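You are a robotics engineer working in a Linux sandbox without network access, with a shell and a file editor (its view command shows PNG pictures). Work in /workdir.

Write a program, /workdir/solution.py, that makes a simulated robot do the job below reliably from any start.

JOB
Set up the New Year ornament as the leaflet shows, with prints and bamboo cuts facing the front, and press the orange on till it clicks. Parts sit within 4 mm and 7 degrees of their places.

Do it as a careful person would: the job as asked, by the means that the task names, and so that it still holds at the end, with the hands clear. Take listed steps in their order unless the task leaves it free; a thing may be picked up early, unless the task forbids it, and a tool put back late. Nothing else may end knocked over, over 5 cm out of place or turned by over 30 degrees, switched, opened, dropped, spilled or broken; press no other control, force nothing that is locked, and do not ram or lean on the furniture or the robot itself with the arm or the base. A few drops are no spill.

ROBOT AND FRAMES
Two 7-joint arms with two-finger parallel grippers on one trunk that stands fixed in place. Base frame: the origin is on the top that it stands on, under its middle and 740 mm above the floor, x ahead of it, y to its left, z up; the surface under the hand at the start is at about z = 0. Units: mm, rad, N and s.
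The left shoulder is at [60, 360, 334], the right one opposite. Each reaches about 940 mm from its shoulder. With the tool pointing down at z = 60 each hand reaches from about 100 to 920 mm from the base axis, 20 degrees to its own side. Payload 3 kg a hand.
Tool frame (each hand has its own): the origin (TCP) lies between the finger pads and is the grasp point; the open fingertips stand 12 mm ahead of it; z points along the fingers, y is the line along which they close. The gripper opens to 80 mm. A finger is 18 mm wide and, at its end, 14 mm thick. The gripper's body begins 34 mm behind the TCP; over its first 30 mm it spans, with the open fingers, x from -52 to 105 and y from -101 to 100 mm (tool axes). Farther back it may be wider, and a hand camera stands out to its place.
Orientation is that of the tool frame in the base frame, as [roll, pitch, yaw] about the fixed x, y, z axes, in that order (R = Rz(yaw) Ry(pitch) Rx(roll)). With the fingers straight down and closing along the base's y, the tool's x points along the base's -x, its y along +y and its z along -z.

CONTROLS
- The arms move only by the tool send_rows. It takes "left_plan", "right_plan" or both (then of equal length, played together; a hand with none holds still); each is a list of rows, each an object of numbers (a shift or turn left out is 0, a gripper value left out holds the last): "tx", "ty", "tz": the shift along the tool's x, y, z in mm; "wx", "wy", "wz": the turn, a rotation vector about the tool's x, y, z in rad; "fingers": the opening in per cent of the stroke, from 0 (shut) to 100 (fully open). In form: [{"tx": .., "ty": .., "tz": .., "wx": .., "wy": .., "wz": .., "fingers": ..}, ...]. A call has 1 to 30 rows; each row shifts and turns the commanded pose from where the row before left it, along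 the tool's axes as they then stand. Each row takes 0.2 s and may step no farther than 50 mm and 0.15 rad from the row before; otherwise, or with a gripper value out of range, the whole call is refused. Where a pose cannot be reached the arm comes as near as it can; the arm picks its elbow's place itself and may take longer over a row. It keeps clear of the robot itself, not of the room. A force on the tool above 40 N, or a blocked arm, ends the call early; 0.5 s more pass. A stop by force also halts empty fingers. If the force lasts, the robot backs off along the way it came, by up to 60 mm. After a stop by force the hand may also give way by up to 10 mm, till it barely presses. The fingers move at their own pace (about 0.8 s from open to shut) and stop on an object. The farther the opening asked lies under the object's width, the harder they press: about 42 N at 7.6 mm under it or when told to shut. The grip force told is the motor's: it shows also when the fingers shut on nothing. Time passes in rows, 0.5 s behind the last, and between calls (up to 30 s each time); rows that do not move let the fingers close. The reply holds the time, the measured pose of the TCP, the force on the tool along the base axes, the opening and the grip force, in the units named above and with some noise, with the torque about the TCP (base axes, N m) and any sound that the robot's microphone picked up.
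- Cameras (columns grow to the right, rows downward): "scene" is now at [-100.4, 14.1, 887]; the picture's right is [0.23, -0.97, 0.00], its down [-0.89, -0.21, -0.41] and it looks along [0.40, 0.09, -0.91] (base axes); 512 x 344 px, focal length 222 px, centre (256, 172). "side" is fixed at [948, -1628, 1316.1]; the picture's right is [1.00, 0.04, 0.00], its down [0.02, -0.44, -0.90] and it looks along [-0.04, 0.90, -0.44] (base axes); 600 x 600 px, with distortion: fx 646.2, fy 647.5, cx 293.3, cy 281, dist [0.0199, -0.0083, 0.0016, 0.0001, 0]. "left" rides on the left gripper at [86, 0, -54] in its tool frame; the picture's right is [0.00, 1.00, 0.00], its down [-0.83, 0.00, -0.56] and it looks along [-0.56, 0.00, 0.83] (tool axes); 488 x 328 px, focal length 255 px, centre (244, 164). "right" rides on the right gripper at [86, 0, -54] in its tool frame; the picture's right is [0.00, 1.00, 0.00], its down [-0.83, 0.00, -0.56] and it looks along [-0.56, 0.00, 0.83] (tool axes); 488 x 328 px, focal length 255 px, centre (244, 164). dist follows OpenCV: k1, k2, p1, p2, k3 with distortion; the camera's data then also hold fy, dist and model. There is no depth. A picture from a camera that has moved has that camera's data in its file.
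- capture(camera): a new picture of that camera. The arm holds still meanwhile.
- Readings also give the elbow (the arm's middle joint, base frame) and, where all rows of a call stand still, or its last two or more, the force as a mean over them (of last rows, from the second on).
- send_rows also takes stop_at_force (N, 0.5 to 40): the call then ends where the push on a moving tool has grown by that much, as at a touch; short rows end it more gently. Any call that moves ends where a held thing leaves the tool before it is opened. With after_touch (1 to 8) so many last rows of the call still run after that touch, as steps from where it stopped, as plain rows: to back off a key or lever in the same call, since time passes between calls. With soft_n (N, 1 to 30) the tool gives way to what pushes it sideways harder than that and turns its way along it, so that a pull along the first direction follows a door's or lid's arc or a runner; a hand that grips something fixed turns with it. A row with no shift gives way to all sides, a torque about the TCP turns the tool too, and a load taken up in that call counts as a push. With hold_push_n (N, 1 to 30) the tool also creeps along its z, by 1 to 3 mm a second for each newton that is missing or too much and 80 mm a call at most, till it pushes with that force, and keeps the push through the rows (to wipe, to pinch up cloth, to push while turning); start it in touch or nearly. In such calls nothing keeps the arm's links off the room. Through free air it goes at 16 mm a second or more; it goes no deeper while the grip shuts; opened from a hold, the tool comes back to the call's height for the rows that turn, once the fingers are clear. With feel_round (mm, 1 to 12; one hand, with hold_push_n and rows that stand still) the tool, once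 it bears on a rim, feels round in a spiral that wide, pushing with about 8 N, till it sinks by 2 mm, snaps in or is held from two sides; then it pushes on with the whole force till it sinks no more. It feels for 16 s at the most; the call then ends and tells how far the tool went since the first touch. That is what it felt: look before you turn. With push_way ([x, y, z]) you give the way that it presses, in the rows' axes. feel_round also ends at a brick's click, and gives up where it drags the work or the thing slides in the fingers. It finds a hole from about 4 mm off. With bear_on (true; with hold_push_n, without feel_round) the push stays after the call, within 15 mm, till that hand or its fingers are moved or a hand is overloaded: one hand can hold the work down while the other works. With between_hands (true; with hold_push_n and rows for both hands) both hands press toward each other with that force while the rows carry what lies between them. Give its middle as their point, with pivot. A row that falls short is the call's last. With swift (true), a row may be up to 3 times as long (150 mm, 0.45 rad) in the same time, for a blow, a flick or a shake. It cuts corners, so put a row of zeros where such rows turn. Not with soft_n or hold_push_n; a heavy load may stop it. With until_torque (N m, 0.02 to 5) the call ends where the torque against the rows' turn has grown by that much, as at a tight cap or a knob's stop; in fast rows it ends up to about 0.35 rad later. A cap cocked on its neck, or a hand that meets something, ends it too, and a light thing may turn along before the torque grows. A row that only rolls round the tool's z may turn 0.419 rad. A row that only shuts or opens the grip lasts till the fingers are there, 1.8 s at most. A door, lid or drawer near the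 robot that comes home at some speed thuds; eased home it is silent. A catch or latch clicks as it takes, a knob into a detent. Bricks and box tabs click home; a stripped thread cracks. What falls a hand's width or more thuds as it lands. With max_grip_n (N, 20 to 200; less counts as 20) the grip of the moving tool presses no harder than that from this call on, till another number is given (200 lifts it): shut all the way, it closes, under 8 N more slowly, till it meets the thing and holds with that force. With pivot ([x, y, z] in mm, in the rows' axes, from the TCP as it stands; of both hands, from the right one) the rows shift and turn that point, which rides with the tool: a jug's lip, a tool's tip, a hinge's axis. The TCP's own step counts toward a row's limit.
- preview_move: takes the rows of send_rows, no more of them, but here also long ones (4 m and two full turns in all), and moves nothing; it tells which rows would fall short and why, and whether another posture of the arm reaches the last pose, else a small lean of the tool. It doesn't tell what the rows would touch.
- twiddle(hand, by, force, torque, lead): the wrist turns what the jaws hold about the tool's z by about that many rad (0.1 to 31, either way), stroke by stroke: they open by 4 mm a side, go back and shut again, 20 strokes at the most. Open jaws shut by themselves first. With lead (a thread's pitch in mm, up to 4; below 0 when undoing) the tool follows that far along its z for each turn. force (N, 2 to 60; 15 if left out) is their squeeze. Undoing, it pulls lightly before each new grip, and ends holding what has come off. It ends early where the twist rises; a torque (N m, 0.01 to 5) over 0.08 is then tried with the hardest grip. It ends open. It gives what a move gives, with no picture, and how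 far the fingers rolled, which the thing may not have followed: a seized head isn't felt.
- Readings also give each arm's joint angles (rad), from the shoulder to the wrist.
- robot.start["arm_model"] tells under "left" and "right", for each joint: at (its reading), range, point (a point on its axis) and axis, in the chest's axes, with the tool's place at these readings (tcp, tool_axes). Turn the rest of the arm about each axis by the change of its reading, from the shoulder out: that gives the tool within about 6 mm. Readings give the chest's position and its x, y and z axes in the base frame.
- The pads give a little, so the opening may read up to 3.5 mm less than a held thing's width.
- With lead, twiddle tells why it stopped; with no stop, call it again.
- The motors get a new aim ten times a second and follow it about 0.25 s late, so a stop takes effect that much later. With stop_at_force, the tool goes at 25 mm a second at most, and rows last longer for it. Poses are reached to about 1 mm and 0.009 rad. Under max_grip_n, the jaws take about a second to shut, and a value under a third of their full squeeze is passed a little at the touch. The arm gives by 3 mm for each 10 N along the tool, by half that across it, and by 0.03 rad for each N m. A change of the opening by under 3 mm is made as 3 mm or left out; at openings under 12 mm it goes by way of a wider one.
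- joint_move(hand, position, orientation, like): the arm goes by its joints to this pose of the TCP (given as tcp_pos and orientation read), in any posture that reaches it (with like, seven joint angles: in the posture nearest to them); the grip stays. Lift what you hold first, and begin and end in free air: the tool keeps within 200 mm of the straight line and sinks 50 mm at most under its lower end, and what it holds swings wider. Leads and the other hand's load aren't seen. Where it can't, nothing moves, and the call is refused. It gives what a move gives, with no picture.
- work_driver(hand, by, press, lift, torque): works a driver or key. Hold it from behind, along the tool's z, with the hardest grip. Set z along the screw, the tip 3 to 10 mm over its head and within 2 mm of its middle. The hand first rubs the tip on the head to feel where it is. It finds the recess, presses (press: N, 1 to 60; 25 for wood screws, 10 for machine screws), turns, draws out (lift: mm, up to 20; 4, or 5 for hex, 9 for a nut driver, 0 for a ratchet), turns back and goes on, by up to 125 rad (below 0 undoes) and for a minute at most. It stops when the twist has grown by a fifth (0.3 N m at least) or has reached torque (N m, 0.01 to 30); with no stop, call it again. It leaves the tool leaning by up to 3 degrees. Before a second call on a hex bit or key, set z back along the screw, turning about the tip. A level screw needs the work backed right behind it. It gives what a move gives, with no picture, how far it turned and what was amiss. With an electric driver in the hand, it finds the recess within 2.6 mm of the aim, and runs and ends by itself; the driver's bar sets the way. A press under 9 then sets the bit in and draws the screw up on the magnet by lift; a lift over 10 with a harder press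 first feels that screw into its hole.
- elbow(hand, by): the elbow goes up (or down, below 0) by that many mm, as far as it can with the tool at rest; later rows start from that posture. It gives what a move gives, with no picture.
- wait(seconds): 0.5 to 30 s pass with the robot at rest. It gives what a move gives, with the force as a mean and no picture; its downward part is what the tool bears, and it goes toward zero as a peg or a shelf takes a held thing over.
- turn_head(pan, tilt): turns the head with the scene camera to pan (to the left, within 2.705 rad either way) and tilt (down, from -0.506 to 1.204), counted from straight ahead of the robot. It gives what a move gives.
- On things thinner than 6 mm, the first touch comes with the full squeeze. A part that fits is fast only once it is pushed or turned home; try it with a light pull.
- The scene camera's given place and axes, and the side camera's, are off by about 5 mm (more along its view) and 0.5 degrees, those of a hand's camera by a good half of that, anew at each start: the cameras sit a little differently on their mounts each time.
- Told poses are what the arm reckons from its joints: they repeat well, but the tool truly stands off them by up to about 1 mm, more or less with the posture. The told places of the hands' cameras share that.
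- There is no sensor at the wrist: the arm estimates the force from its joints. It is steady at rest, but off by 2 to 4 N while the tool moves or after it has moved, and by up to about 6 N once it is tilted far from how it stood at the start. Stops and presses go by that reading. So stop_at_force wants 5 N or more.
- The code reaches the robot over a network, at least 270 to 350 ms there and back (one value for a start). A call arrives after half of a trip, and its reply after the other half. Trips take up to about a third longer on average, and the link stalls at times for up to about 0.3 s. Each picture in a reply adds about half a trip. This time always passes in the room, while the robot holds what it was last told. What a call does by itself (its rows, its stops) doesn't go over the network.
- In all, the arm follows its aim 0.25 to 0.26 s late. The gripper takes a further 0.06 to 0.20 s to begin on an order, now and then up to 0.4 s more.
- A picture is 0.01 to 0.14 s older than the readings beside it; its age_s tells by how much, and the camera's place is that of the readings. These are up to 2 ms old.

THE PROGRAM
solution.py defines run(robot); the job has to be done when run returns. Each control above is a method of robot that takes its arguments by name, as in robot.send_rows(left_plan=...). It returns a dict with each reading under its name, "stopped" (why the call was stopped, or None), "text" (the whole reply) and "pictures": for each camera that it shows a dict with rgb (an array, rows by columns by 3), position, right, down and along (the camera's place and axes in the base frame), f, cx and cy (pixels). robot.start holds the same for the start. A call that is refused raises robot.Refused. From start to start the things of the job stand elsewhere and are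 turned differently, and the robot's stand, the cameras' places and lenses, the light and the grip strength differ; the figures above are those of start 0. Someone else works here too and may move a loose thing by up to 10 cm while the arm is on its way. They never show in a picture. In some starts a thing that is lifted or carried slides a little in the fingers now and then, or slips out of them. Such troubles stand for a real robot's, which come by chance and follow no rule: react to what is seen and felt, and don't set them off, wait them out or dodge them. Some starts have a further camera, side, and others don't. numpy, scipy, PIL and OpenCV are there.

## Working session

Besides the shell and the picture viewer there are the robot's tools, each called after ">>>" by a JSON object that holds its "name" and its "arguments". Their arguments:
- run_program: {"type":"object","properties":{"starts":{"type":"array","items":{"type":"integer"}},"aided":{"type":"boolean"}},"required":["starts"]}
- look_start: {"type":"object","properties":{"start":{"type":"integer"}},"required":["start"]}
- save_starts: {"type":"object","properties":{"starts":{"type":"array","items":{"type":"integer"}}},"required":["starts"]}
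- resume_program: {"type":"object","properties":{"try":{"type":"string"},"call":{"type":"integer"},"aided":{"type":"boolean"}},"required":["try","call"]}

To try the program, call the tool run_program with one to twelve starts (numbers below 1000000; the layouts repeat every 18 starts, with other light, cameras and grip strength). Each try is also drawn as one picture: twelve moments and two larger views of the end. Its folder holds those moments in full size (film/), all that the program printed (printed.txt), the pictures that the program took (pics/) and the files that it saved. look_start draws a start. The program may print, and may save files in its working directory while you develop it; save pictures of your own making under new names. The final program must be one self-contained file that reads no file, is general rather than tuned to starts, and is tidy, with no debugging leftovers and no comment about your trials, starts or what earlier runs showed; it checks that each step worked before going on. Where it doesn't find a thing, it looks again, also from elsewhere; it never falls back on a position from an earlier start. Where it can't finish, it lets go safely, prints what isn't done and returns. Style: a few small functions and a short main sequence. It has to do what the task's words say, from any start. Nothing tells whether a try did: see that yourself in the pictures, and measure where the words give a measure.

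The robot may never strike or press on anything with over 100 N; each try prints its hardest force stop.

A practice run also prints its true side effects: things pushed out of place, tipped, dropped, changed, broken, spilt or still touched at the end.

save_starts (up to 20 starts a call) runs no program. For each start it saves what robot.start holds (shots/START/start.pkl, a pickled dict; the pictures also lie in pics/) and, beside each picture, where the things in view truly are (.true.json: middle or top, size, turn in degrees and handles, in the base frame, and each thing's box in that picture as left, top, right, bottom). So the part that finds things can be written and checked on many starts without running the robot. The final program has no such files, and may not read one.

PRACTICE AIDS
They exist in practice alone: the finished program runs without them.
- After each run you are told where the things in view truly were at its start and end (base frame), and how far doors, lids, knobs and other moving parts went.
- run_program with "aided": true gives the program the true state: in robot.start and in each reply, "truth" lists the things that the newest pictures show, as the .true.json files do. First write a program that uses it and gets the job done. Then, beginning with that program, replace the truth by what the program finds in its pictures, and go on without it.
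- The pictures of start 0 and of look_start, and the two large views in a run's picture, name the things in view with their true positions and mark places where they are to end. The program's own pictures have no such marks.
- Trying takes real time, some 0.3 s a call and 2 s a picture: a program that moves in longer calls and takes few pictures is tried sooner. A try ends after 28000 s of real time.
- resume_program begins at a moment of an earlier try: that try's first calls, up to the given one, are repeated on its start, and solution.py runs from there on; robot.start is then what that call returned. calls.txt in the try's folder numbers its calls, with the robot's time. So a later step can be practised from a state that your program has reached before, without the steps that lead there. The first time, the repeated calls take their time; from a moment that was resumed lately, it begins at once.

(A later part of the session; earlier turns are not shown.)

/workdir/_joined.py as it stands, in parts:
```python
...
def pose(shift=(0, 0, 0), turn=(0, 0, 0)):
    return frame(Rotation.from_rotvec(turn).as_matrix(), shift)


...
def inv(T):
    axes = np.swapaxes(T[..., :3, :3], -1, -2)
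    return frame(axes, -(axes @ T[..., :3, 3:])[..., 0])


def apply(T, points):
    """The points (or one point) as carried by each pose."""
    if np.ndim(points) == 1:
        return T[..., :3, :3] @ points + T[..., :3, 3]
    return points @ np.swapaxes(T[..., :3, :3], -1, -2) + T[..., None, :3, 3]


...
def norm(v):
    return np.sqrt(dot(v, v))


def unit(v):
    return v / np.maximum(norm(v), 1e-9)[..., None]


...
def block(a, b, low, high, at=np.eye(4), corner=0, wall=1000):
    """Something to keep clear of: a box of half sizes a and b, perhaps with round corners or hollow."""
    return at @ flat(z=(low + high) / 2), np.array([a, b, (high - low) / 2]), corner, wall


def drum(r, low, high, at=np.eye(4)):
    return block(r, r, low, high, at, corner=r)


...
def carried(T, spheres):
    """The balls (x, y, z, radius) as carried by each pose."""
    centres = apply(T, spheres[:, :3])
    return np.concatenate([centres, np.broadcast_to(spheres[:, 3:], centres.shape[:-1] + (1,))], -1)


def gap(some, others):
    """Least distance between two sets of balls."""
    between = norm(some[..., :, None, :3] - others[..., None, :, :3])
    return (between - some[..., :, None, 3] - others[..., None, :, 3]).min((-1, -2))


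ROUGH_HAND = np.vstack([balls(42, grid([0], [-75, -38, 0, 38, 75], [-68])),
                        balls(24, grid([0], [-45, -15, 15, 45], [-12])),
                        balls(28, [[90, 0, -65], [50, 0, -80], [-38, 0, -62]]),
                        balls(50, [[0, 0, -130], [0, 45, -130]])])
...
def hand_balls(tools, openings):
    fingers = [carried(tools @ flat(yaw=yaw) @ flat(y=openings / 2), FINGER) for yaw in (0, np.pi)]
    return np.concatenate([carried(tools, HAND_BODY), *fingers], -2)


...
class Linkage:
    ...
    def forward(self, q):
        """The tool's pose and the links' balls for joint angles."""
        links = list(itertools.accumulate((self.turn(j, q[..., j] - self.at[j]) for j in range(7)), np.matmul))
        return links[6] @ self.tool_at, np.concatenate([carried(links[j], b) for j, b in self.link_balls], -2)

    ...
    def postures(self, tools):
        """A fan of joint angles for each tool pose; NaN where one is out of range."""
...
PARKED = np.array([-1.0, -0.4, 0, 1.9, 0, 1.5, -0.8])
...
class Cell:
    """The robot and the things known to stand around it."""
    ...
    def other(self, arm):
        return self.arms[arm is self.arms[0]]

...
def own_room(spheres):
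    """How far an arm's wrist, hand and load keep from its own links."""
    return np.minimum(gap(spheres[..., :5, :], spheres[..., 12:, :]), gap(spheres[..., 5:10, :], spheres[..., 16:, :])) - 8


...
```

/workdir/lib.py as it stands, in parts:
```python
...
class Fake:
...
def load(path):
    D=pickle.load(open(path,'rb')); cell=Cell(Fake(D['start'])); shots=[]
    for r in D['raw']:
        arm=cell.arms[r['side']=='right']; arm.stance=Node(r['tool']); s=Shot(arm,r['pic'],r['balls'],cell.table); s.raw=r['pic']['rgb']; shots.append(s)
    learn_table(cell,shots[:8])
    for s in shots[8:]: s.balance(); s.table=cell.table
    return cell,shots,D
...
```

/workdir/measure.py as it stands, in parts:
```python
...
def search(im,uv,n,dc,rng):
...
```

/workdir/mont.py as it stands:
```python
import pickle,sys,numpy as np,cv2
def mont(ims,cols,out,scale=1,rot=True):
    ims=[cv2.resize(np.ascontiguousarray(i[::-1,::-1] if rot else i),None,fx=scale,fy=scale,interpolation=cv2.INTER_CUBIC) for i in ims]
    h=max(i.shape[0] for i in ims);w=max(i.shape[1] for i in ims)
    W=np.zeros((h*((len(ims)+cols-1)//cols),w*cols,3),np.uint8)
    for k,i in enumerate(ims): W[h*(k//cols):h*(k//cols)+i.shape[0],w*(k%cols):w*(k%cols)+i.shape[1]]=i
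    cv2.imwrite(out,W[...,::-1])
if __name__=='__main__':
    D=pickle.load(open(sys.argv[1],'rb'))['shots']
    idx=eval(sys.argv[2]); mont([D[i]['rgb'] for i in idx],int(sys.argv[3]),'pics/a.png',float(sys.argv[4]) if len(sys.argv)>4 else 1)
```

```bash
cd /workdir && cat > t18.py <<'EOF'
from lib import *
import re
rows=[]
for n in (3,4):
  P=pickle.load(open(f'runs/017_start{n}/probe.pkl','rb'))
  start=pickle.load(open(f'shots/{n}/start.pkl','rb')); cell=Cell(Fake(start))
  for p in P['probes']:
    arm=cell.arms[p['side']=='right']; other=cell.other(arm); owner=arm if p['own'] else other
    m=re.search(r'\(row (\d+): ([^;]*); short by ([\d.]+)',p['text'])
    head='%s %s az%4.0f hd%4.0f p%3.0f z%3d oq%.1f'%(p['side'][0],'own' if p['own'] else 'oth',p['az'],p['heading']-p['az'],p['pitch'],p['z'],p['oq'][0])
    if not m: print(head,p['text'][:60]); continue
    k=int(m[1])-1
    if k<2: continue
    T=p['tools'][k].copy(); back=unit((p['tools'][0]-T)[:3,3]); T[:3,3]+=back*min(float(m[3]),9)
    Q=arm.postures(T); d=np.nan_to_num(norm(Q-p['q']),nan=np.inf); q=Q[d.argmin()]
    hb=hand_balls(T[None],np.array([45.]))[0]; links=np.nan_to_num(arm.forward(q)[1]); c=owner.points[0,:2]
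    r=norm(hb[:,:2]-c)-hb[:,3]; i=np.where(hb[:,2]<170,r,999).argmin()
    ol=owner.forward(p['oq'] if owner is other else q)[1][:5]
    ol=np.nan_to_num(ol)
    rows.append((m[2],head+' d%.0f low r %.0f at z %.0f ball %d | all r %.0f | hand-sh %.0f wrist-sh %.0f own %.0f'%(norm(T[:2,3]-c),r[i],hb[i,2],i,r.min(),gap(hb,ol),gap(links[10:],ol),own_room(np.vstack([links,carried(T,ROUGH_HAND)])))))
    
for why in sorted({w for w,_ in rows}):
    L=[l for w,l in rows if w==why]; print('==',why,len(L)); print('\n'.join(L[::max(1,len(L)//42)]))
EOF
export OMP_NUM_THREADS=1 OPENBLAS_NUM_THREADS=1; python t18.py
```

```text
r oth az -29 hd   0 p-41 z 90 oq-1.0 every row is in reach
r oth az -29 hd   0 p-41 z150 oq-1.0 every row is in reach
r oth az -28 hd   0 p-27 z150 oq-1.0 every row is in reach
l oth az  59 hd   0 p-35 z 90 oq-1.0 every row is in reach
l oth az  59 hd   0 p-35 z150 oq-1.0 every row is in reach
r oth az -55 hd   0 p-30 z 90 oq-1.8 every row is in reach
r oth az -55 hd   0 p-30 z150 oq-1.8 every row is in reach
r oth az -42 hd  15 p-38 z 90 oq-1.8 every row is in reach
r oth az -42 hd  15 p-38 z150 oq-1.8 every row is in reach
r oth az -22 hd   0 p-36 z 90 oq-1.8 every row is in reach
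r oth az -22 hd   0 p-36 z150 oq-1.8 every row is in reach
== joint 1, 5 at its end (1 is at the shoulder) 1
r own az  52 hd   0 p 26 z150 oq-1.8 d371 low r 243 at z 158 ball 55 | all r 236 | hand-sh 127 wrist-sh 79 own 71
== joint 2, 4 at its end (1 is at the shoulder) 2
r own az  55 hd -89 p 31 z 90 oq-1.8 d227 low r 119 at z 143 ball 30 | all r 119 | hand-sh 109 wrist-sh 111 own 103
r own az  55 hd -89 p 31 z150 oq-1.8 d240 low r 191 at z 170 ball 160 | all r 132 | hand-sh 125 wrist-sh -121 own -129
== joint 3, 4 at its end (1 is at the shoulder) 3
l own az -45 hd 134 p 22 z 10 oq-1.8 d179 low r 122 at z 53 ball 14 | all r 122 | hand-sh 128 wrist-sh -23 own -5
l own az -64 hd -43 p  8 z 90 oq-1.0 d299 low r 213 at z 149 ball 56 | all r 209 | hand-sh 131 wrist-sh -21 own -1
r own az  41 hd  58 p-36 z 45 oq-1.0 d173 low r 107 at z 86 ball 29 | all r 107 | hand-sh 117 wrist-sh -26 own -5
== joint 4 at its end (1 is at the shoulder) 11
l own az -10 hd   0 p  9 z 90 oq-1.0 d269 low r 146 at z 147 ball 56 | all r 146 | hand-sh 93 wrist-sh -3 own 16
r own az  56 hd   0 p -7 z 45 oq-1.0 d213 low r 108 at z 114 ball 55 | all r 108 | hand-sh 114 wrist-sh 21 own 41
l own az -45 hd 134 p 22 z 45 oq-1.8 d214 low r 153 at z 88 ball 14 | all r 153 | hand-sh 131 wrist-sh -23 own -2
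r own az  10 hd   0 p  2 z 90 oq-1.8 d261 low r 145 at z 159 ball 56 | all r 145 | hand-sh 103 wrist-sh 79 own 71
r own az  10 hd   0 p  2 z150 oq-1.8 d271 low r 263 at z 154 ball 81 | all r 155 | hand-sh 79 wrist-sh 84 own 69
l own az  -5 hd   0 p  0 z 90 oq-1.0 d254 low r 141 at z 147 ball 55 | all r 141 | hand-sh 104 wrist-sh 83 own 75
l own az  -5 hd   0 p  0 z150 oq-1.0 d263 low r 255 at z 142 ball 69 | all r 150 | hand-sh 353 wrist-sh -121 own -129
r own az  60 hd 100 p-33 z 45 oq-1.0 d218 low r 106 at z 97 ball 39 | all r 106 | hand-sh 104 wrist-sh 31 own 49
r own az  60 hd 100 p-33 z 90 oq-1.0 d253 low r 140 at z 164 ball 46 | all r 140 | hand-sh 87 wrist-sh 87 own 76
r own az  54 hd   0 p-19 z 90 oq-1.8 d188 low r 178 at z 134 ball 22 | all r 99 | hand-sh 133 wrist-sh -121 own -129
r own az  55 hd -89 p 31 z 45 oq-1.8 d206 low r 98 at z 98 ball 30 | all r 98 | hand-sh 125 wrist-sh 109 own 101
== joint 4, 5 at its end (1 is at the shoulder) 2
r own az  54 hd   0 p 37 z 45 oq-1.8 d290 low r 153 at z 43 ball 56 | all r 142 | hand-sh 102 wrist-sh -121 own -129
r own az  54 hd   0 p 37 z150 oq-1.8 d272 low r 135 at z 148 ball 56 | all r 124 | hand-sh 164 wrist-sh -121 own -129
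== joint 4, 6 at its end (1 is at the shoulder) 3
r own az  53 hd   0 p 30 z150 oq-1.0 d353 low r 217 at z 164 ball 56 | all r 217 | hand-sh 136 wrist-sh 92 own 84
r own az  25 hd   0 p 30 z150 oq-1.0 d352 low r 216 at z 164 ball 56 | all r 216 | hand-sh 115 wrist-sh 70 own 62
l own az -19 hd   9 p 30 z150 oq-1.8 d344 low r 209 at z 164 ball 58 | all r 209 | hand-sh 105 wrist-sh 60 own 52
== the arm would meet the other arm 62
l oth az  42 hd-164 p-14 z 45 oq-1.0 d231 low r 159 at z 104 ball 48 | all r 146 | hand-sh 72 wrist-sh 10 own 219
l oth az  42 hd-164 p-14 z 90 oq-1.0 d249 low r 177 at z 149 ball 48 | all r 164 | hand-sh 60 wrist-sh 16 own 218
l oth az  42 hd-164 p-14 z150 oq-1.0 d245 low r 224 at z 164 ball 154 | all r 160 | hand-sh 36 wrist-sh 21 own 218
l oth az  11 hd   0 p 22 z 45 oq-1.0 d251 low r 118 at z 75 ball 58 | all r 118 | hand-sh 78 wrist-sh 6 own 189
l oth az  11 hd   0 p 22 z 90 oq-1.0 d275 low r 142 at z 120 ball 58 | all r 142 | hand-sh 69 wrist-sh 12 own 187
l oth az  11 hd   0 p 22 z150 oq-1.0 d281 low r 154 at z 165 ball 57 | all r 148 | hand-sh 53 wrist-sh 3 own 185
l oth az  59 hd  32 p 36 z 45 oq-1.0 d241 low r 109 at z 152 ball 64 | all r 109 | hand-sh 75 wrist-sh 5 own 191
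l oth az  59 hd  32 p 36 z 90 oq-1.0 d288 low r 175 at z 161 ball 46 | all r 156 | hand-sh 76 wrist-sh 14 own 189
l oth az  59 hd  32 p 36 z150 oq-1.0 d304 low r 191 at z 151 ball 58 | all r 172 | hand-sh 63 wrist-sh 20 own 194
l oth az   8 hd   0 p 31 z 45 oq-1.0 d260 low r 124 at z 56 ball 56 | all r 124 | hand-sh 78 wrist-sh -1 own 189
l oth az   8 hd   0 p 31 z 90 oq-1.0 d305 low r 169 at z 101 ball 56 | all r 169 | hand-sh 82 wrist-sh 14 own 188
l oth az   8 hd   0 p 31 z150 oq-1.0 d314 low r 178 at z 161 ball 56 | all r 178 | hand-sh 66 wrist-sh 12 own 186
l oth az  56 hd  18 p  0 z150 oq-1.0 d191 low r 173 at z 166 ball 100 | all r 84 | hand-sh 25 wrist-sh 18 own 217
l oth az  41 hd   0 p  0 z150 oq-1.0 d199 low r 192 at z 142 ball 119 | all r 86 | hand-sh 27 wrist-sh 20 own 190
r oth az -11 hd   0 p  0 z 45 oq-1.0 d214 low r 101 at z 102 ball 55 | all r 101 | hand-sh 88 wrist-sh 11 own 219
r oth az -11 hd   0 p  0 z150 oq-1.0 d209 low r 202 at z 142 ball 69 | all r 96 | hand-sh 42 wrist-sh -19 own 219
r oth az -28 hd   0 p-27 z 90 oq-1.0 d135 low r 126 at z 85 ball 69 | all r 59 | hand-sh 55 wrist-sh -2 own 217
r oth az -64 hd   0 p  0 z150 oq-1.0 d190 low r 183 at z 142 ball 119 | all r 77 | hand-sh 30 wrist-sh 23 own 213
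r oth az -32 hd   0 p  0 z150 oq-1.0 d198 low r 191 at z 142 ball 69 | all r 85 | hand-sh 25 wrist-sh -2 own 219
r oth az -20 hd   0 p  0 z150 oq-1.0 d199 low r 192 at z 142 ball 69 | all r 86 | hand-sh 28 wrist-sh 3 own 219
l oth az  19 hd  39 p  0 z 10 oq-1.8 d191 low r 110 at z 67 ball 57 | all r 110 | hand-sh 101 wrist-sh 32 own 188
l oth az  19 hd  39 p  0 z 45 oq-1.8 d182 low r 102 at z 102 ball 57 | all r 102 | hand-sh 70 wrist-sh 4 own 187
l oth az  19 hd  39 p  0 z 90 oq-1.8 d208 low r 125 at z 147 ball 57 | all r 125 | hand-sh 66 wrist-sh -8 own 186
l oth az  19 hd  39 p  0 z150 oq-1.8 d226 low r 194 at z 166 ball 100 | all r 142 | hand-sh 66 wrist-sh -1 own 184
l oth az  17 hd  50 p 13 z 90 oq-1.8 d299 low r 205 at z 151 ball 39 | all r 198 | hand-sh 121 wrist-sh 14 own 178
l oth az  17 hd  50 p 13 z150 oq-1.8 d317 low r 276 at z 165 ball 100 | all r 216 | hand-sh 114 wrist-sh 23 own 176
l oth az  34 hd -13 p  0 z150 oq-1.8 d170 low r 156 at z 160 ball 139 | all r 60 | hand-sh 25 wrist-sh 18 own 189
l oth az  35 hd  44 p 15 z 90 oq-1.8 d217 low r 129 at z 150 ball 39 | all r 117 | hand-sh 57 wrist-sh 14 own 197
l oth az  35 hd  44 p 15 z150 oq-1.8 d216 low r 178 at z 164 ball 100 | all r 116 | hand-sh 35 wrist-sh 21 own 207
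l oth az  51 hd   0 p 19 z150 oq-1.8 d236 low r 224 at z 164 ball 98 | all r 105 | hand-sh 55 wrist-sh 17 own 182
r oth az -25 hd  50 p 23 z150 oq-1.8 d181 low r 119 at z 163 ball 57 | all r 66 | hand-sh -9 wrist-sh 1 own 218
r oth az -38 hd -41 p  0 z150 oq-1.8 d155 low r 123 at z 166 ball 148 | all r 84 | hand-sh 15 wrist-sh 7 own 213
r oth az -49 hd   0 p  0 z150 oq-1.8 d173 low r 166 at z 142 ball 69 | all r 60 | hand-sh 43 wrist-sh 5 own 210
r oth az -58 hd -29 p  0 z150 oq-1.8 d151 low r 127 at z 166 ball 148 | all r 61 | hand-sh 32 wrist-sh 7 own 191
r oth az -61 hd-158 p  0 z150 oq-1.8 d146 low r 127 at z 166 ball 154 | all r 90 | hand-sh 30 wrist-sh 1 own 205
r oth az -31 hd   0 p 37 z 90 oq-1.8 d289 low r 152 at z 88 ball 56 | all r 141 | hand-sh 76 wrist-sh 2 own 219
r oth az -31 hd   0 p 37 z150 oq-1.8 d317 low r 180 at z 148 ball 56 | all r 169 | hand-sh 74 wrist-sh 17 own 219
l oth az  20 hd  -7 p  0 z150 oq-1.0 d190 low r 179 at z 142 ball 119 | all r 77 | hand-sh 19 wrist-sh -3 own 186
l oth az  51 hd  58 p  0 z 90 oq-1.0 d191 low r 100 at z 132 ball 29 | all r 100 | hand-sh 43 wrist-sh 16 own 206
l oth az  51 hd  58 p  0 z150 oq-1.0 d191 low r 150 at z 166 ball 100 | all r 100 | hand-sh 10 wrist-sh 16 own 217
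l oth az  27 hd -49 p-13 z150 oq-1.0 d162 low r 129 at z 167 ball 148 | all r 97 | hand-sh 21 wrist-sh 1 own 187
r oth az -38 hd   0 p 37 z 90 oq-1.0 d324 low r 187 at z 89 ball 58 | all r 177 | hand-sh 86 wrist-sh 11 own 219
r oth az -38 hd   0 p 37 z150 oq-1.0 d348 low r 211 at z 149 ball 58 | all r 201 | hand-sh 83 wrist-sh 25 own 219
r oth az -46 hd  26 p 35 z 90 oq-1.0 d272 low r 152 at z 94 ball 58 | all r 144 | hand-sh 63 wrist-sh 6 own 218
r oth az -46 hd  26 p 35 z150 oq-1.0 d296 low r 175 at z 154 ball 58 | all r 167 | hand-sh 56 wrist-sh 17 own 218
r oth az -26 hd   0 p  0 z150 oq-1.0 d199 low r 192 at z 142 ball 69 | all r 86 | hand-sh 27 wrist-sh 6 own 219
r oth az -46 hd  31 p  0 z 90 oq-1.0 d191 low r 99 at z 147 ball 57 | all r 99 | hand-sh 41 wrist-sh 13 own 218
r oth az -46 hd  31 p  0 z150 oq-1.0 d197 low r 170 at z 166 ball 100 | all r 105 | hand-sh 25 wrist-sh 20 own 219
r oth az -16 hd 102 p  0 z150 oq-1.0 d189 low r 143 at z 166 ball 94 | all r 82 | hand-sh -12 wrist-sh -5 own 219
r oth az -46 hd   0 p  0 z150 oq-1.0 d200 low r 193 at z 142 ball 69 | all r 87 | hand-sh 29 wrist-sh -2 own 210
l oth az  40 hd   0 p 14 z150 oq-1.8 d209 low r 199 at z 164 ball 98 | all r 82 | hand-sh 32 wrist-sh 15 own 187
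l oth az  60 hd   0 p  0 z150 oq-1.8 d178 low r 171 at z 142 ball 69 | all r 65 | hand-sh 57 wrist-sh 23 own 176
l oth az  53 hd   0 p-15 z 90 oq-1.8 d158 low r 79 at z 166 ball 51 | all r 63 | hand-sh 87 wrist-sh 43 own 189
l oth az  53 hd   0 p-15 z150 oq-1.8 d151 low r 143 at z 144 ball 69 | all r 56 | hand-sh 33 wrist-sh 13 own 181
l oth az  35 hd  -2 p  2 z150 oq-1.8 d173 low r 165 at z 154 ball 131 | all r 58 | hand-sh 24 wrist-sh 17 own 189
l oth az  18 hd  -9 p  0 z150 oq-1.8 d182 low r 171 at z 154 ball 131 | all r 70 | hand-sh 23 wrist-sh 16 own 186
r oth az  -9 hd -17 p  0 z150 oq-1.8 d190 low r 173 at z 166 ball 148 | all r 82 | hand-sh 24 wrist-sh -15 own 218
r oth az -55 hd -16 p 31 z 90 oq-1.8 d253 low r 122 at z 102 ball 56 | all r 122 | hand-sh 71 wrist-sh 3 own 179
r oth az -55 hd -16 p 31 z150 oq-1.8 d266 low r 135 at z 162 ball 56 | all r 135 | hand-sh 59 wrist-sh 11 own 194
r oth az  -9 hd  41 p  0 z 45 oq-1.8 d176 low r 101 at z 102 ball 57 | all r 101 | hand-sh 61 wrist-sh 12 own 219
r oth az  -9 hd  41 p  0 z 90 oq-1.8 d186 low r 110 at z 147 ball 57 | all r 110 | hand-sh 41 wrist-sh 13 own 219
r oth az  -9 hd  41 p  0 z150 oq-1.8 d191 low r 158 at z 166 ball 100 | all r 114 | hand-sh 10 wrist-sh 18 own 218
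== the arm would meet the robot's body 164
l own az -10 hd   0 p  9 z 10 oq-1.0 d221 low r 98 at z 67 ball 58 | all r 98 | hand-sh 97 wrist-sh 22 own 25
l oth az  42 hd-164 p-14 z 10 oq-1.0 d182 low r 105 at z 136 ball 62 | all r 97 | hand-sh 71 wrist-sh -6 own 218
l own az -11 hd -59 p  0 z 45 oq-1.0 d191 low r 98 at z 133 ball 40 | all r 98 | hand-sh 115 wrist-sh 23 own 39
l oth az  59 hd  32 p 36 z 10 oq-1.0 d233 low r 101 at z 117 ball 64 | all r 101 | hand-sh 101 wrist-sh 30 own 193
l oth az  56 hd  18 p  0 z 45 oq-1.0 d209 low r 102 at z 102 ball 57 | all r 102 | hand-sh 85 wrist-sh 43 own 219
l oth az  41 hd   0 p  0 z 45 oq-1.0 d215 low r 102 at z 102 ball 55 | all r 102 | hand-sh 85 wrist-sh 43 own 191
r own az  56 hd   0 p -7 z 90 oq-1.0 d257 low r 152 at z 159 ball 57 | all r 152 | hand-sh 117 wrist-sh -26 own -8
r oth az -29 hd   0 p-41 z 45 oq-1.0 d144 low r 93 at z 153 ball 55 | all r 93 | hand-sh 98 wrist-sh 39 own 217
r oth az -28 hd   0 p-27 z 10 oq-1.0 d170 low r 94 at z 106 ball 55 | all r 94 | hand-sh 141 wrist-sh 46 own 215
r oth az -64 hd   0 p  0 z 45 oq-1.0 d216 low r 103 at z 102 ball 55 | all r 103 | hand-sh 95 wrist-sh 55 own 219
r own az  26 hd   0 p  0 z 45 oq-1.0 d212 low r 99 at z 102 ball 55 | all r 99 | hand-sh 131 wrist-sh 6 own 24
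r oth az -32 hd   0 p  0 z 10 oq-1.0 d213 low r 100 at z 67 ball 55 | all r 100 | hand-sh 107 wrist-sh 51 own 216
r oth az -20 hd   0 p  0 z 10 oq-1.0 d213 low r 100 at z 67 ball 55 | all r 100 | hand-sh 108 wrist-sh 55 own 217
l own az -60 hd -32 p  0 z 10 oq-1.8 d191 low r 100 at z 67 ball 55 | all r 100 | hand-sh 94 wrist-sh 25 own 30
l own az -60 hd -32 p  0 z150 oq-1.8 d279 low r 251 at z 166 ball 148 | all r 183 | hand-sh 99 wrist-sh -31 own -10
l own az -56 hd   0 p  0 z 90 oq-1.8 d281 low r 168 at z 147 ball 55 | all r 168 | hand-sh 127 wrist-sh -28 own -6
l oth az  17 hd  50 p 13 z 45 oq-1.8 d286 low r 186 at z 131 ball 46 | all r 186 | hand-sh 133 wrist-sh 21 own 179
l oth az  34 hd -13 p  0 z 90 oq-1.8 d207 low r 96 at z 147 ball 55 | all r 96 | hand-sh 76 wrist-sh 53 own 190
l oth az  35 hd  44 p 15 z 10 oq-1.8 d207 low r 107 at z 138 ball 64 | all r 107 | hand-sh 101 wrist-sh 34 own 204
l oth az  51 hd   0 p 19 z 45 oq-1.8 d233 low r 102 at z 81 ball 56 | all r 102 | hand-sh 97 wrist-sh 34 own 187
r own az  54 hd   0 p 37 z 90 oq-1.8 d317 low r 180 at z 88 ball 56 | all r 169 | hand-sh 82 wrist-sh 7 own -1
r oth az -25 hd  50 p 23 z 90 oq-1.8 d199 low r 98 at z 147 ball 39 | all r 84 | hand-sh 47 wrist-sh 26 own 218
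r oth az -38 hd -41 p  0 z 90 oq-1.8 d167 low r 93 at z 162 ball 56 | all r 93 | hand-sh 45 wrist-sh 18 own 215
r oth az -49 hd   0 p  0 z 10 oq-1.8 d216 low r 103 at z 67 ball 55 | all r 103 | hand-sh 139 wrist-sh 72 own 218
r oth az -58 hd -29 p  0 z 10 oq-1.8 d197 low r 102 at z 67 ball 55 | all r 102 | hand-sh 132 wrist-sh 85 own 203
r own az  39 hd   0 p  6 z 10 oq-1.8 d232 low r 112 at z 73 ball 56 | all r 112 | hand-sh 110 wrist-sh 14 own 21
r own az  39 hd   0 p  6 z150 oq-1.8 d299 low r 290 at z 165 ball 98 | all r 179 | hand-sh 110 wrist-sh 54 own 46
r oth az -61 hd-158 p  0 z 90 oq-1.8 d158 low r 102 at z 143 ball 47 | all r 102 | hand-sh 59 wrist-sh 33 own 208
l own az -64 hd -43 p  8 z 10 oq-1.0 d176 low r 91 at z 97 ball 40 | all r 91 | hand-sh 76 wrist-sh 10 own 2
l oth az  20 hd  -7 p  0 z 10 oq-1.0 d213 low r 100 at z 67 ball 55 | all r 100 | hand-sh 108 wrist-sh 56 own 190
l oth az  59 hd   0 p-35 z 10 oq-1.0 d155 low r 93 at z 114 ball 55 | all r 93 | hand-sh 138 wrist-sh 49 own 196
l oth az  51 hd  58 p  0 z 45 oq-1.0 d191 low r 100 at z 87 ball 29 | all r 100 | hand-sh 70 wrist-sh 24 own 216
l oth az  27 hd -49 p-13 z 90 oq-1.0 d164 low r 98 at z 134 ball 15 | all r 98 | hand-sh 44 wrist-sh -3 own 189
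r own az  60 hd 100 p-33 z 10 oq-1.0 d209 low r 97 at z 62 ball 39 | all r 97 | hand-sh 136 wrist-sh -12 own 5
r oth az -38 hd   0 p 37 z 45 oq-1.0 d299 low r 162 at z 44 ball 56 | all r 152 | hand-sh 97 wrist-sh 16 own 219
r own az  41 hd  58 p-36 z 10 oq-1.0 d161 low r 97 at z 51 ball 29 | all r 97 | hand-sh 145 wrist-sh -7 own 13
r oth az -26 hd   0 p  0 z 10 oq-1.0 d213 low r 100 at z 67 ball 55 | all r 100 | hand-sh 107 wrist-sh 48 own 216
r oth az -46 hd  31 p  0 z 10 oq-1.0 d191 low r 99 at z 67 ball 57 | all r 99 | hand-sh 94 wrist-sh 38 own 216
r oth az -16 hd 102 p  0 z 45 oq-1.0 d205 low r 98 at z 87 ball 14 | all r 98 | hand-sh 80 wrist-sh 29 own 219
r oth az -46 hd   0 p  0 z 45 oq-1.0 d215 low r 102 at z 102 ball 55 | all r 102 | hand-sh 86 wrist-sh 19 own 217
l oth az  40 hd   0 p 14 z 45 oq-1.8 d227 low r 100 at z 93 ball 56 | all r 100 | hand-sh 92 wrist-sh 35 own 189
l oth az  65 hd   0 p  0 z 45 oq-1.8 d216 low r 103 at z 102 ball 55 | all r 103 | hand-sh 132 wrist-sh 75 own 186
l own az -44 hd   9 p  0 z 10 oq-1.8 d216 low r 104 at z 67 ball 57 | all r 104 | hand-sh 109 wrist-sh 3 own 14
l own az -44 hd   9 p  0 z150 oq-1.8 d279 low r 267 at z 166 ball 100 | all r 166 | hand-sh 94 wrist-sh -31 own -10
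l oth az  60 hd   0 p  0 z 90 oq-1.8 d208 low r 95 at z 147 ball 57 | all r 95 | hand-sh 101 wrist-sh 58 own 187
l own az -51 hd   6 p  0 z 10 oq-1.8 d215 low r 102 at z 67 ball 57 | all r 102 | hand-sh 109 wrist-sh -3 own 8
l own az -51 hd   6 p  0 z150 oq-1.8 d279 low r 268 at z 154 ball 81 | all r 166 | hand-sh 92 wrist-sh 54 own 46
l oth az  35 hd  -2 p  2 z 90 oq-1.8 d212 low r 97 at z 160 ball 56 | all r 97 | hand-sh 77 wrist-sh 52 own 190
l oth az  18 hd  -9 p  0 z 90 oq-1.8 d208 low r 96 at z 147 ball 55 | all r 96 | hand-sh 65 wrist-sh 41 own 188
r own az  54 hd   0 p-19 z150 oq-1.8 d206 low r 196 at z 144 ball 69 | all r 117 | hand-sh 40 wrist-sh -17 own -2
r oth az  -9 hd -17 p  0 z 90 oq-1.8 d204 low r 96 at z 147 ball 55 | all r 96 | hand-sh 56 wrist-sh -5 own 219
r own az  55 hd -89 p 31 z 10 oq-1.8 d206 low r 98 at z 63 ball 30 | all r 98 | hand-sh 131 wrist-sh 83 own 75
r oth az -42 hd  15 p-38 z 10 oq-1.8 d151 low r 95 at z 116 ball 57 | all r 95 | hand-sh 149 wrist-sh 82 own 217
r own az  52 hd   0 p 26 z 45 oq-1.8 d297 low r 162 at z 67 ball 56 | all r 162 | hand-sh 105 wrist-sh 34 own 26
r oth az -22 hd   0 p-36 z 45 oq-1.8 d150 low r 90 at z 150 ball 55 | all r 90 | hand-sh 106 wrist-sh 49 own 219
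```

```bash
cd /workdir && cat > t19.py <<'EOF'
from lib import *
P=pickle.load(open('runs/016_start3/probe.pkl','rb'))
B=[drum(50,0,62),drum(34,62,110),block(108,24,-9,9,pose((-38,0,115),(0,-.17,0))),drum(15,0,680,pose((-20,0,110),(0,-.18,0)))]
out=[]
for i in (0,1,2,5):
    s=P['shots'][i]; k=2; im=cv2.resize(s['rgb'],None,fx=k,fy=k,interpolation=cv2.INTER_CUBIC)
    px=lambda p:np.int32((p[:,:2]/p[:,2:]*s['f']+s['centre']+.5)*k)
    for T,half,corner,wall in B:
        ang=np.linspace(0,2*np.pi,60)+.01; o=np.c_[np.sign(np.cos(ang))*(half[0]-corner)+corner*np.cos(ang),np.sign(np.sin(ang))*(half[1]-corner)+corner*np.sin(ang)]
        for z in np.linspace(-half[2],half[2],2 if half[2]<100 else 15):
            p=apply(inv(s['camera'])@T,np.c_[o,np.full(60,z)])
            if (p[:,2]>20).all(): cv2.polylines(im,[px(p)],True,(0,255,255),1)
    out.append(im[:500,200:850])
cv2.imwrite('pics/mast.png',np.vstack([np.hstack(out[i:i+2]) for i in (0,2)])[...,::-1])
start=pickle.load(open('shots/3/start.pkl','rb')); cell=Cell(Fake(start))
for a in cell.arms: print(a.forward(PARKED)[0][:3,3],a.forward(PARKED+[-.6,0,0,0,0,0,0])[0][:3,3],a.low,a.high)
EOF
export OMP_NUM_THREADS=1 OPENBLAS_NUM_THREADS=1; python t19.py
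```

```text
[300.64 735.72 573.99] [ 46.4  806.22 573.99] [-2.86 -1.73 -2.86  0.1  -2.86 -0.58 -3.65] [2.86 1.73 2.86 3.04 2.86 3.12 2.08]
[ 301.19 -735.61  574.06] [  46.94 -806.28  574.06] [-2.86 -1.73 -2.86  0.1  -2.86 -0.58 -3.65] [2.86 1.73 2.86 3.04 2.86 3.12 2.08]
```

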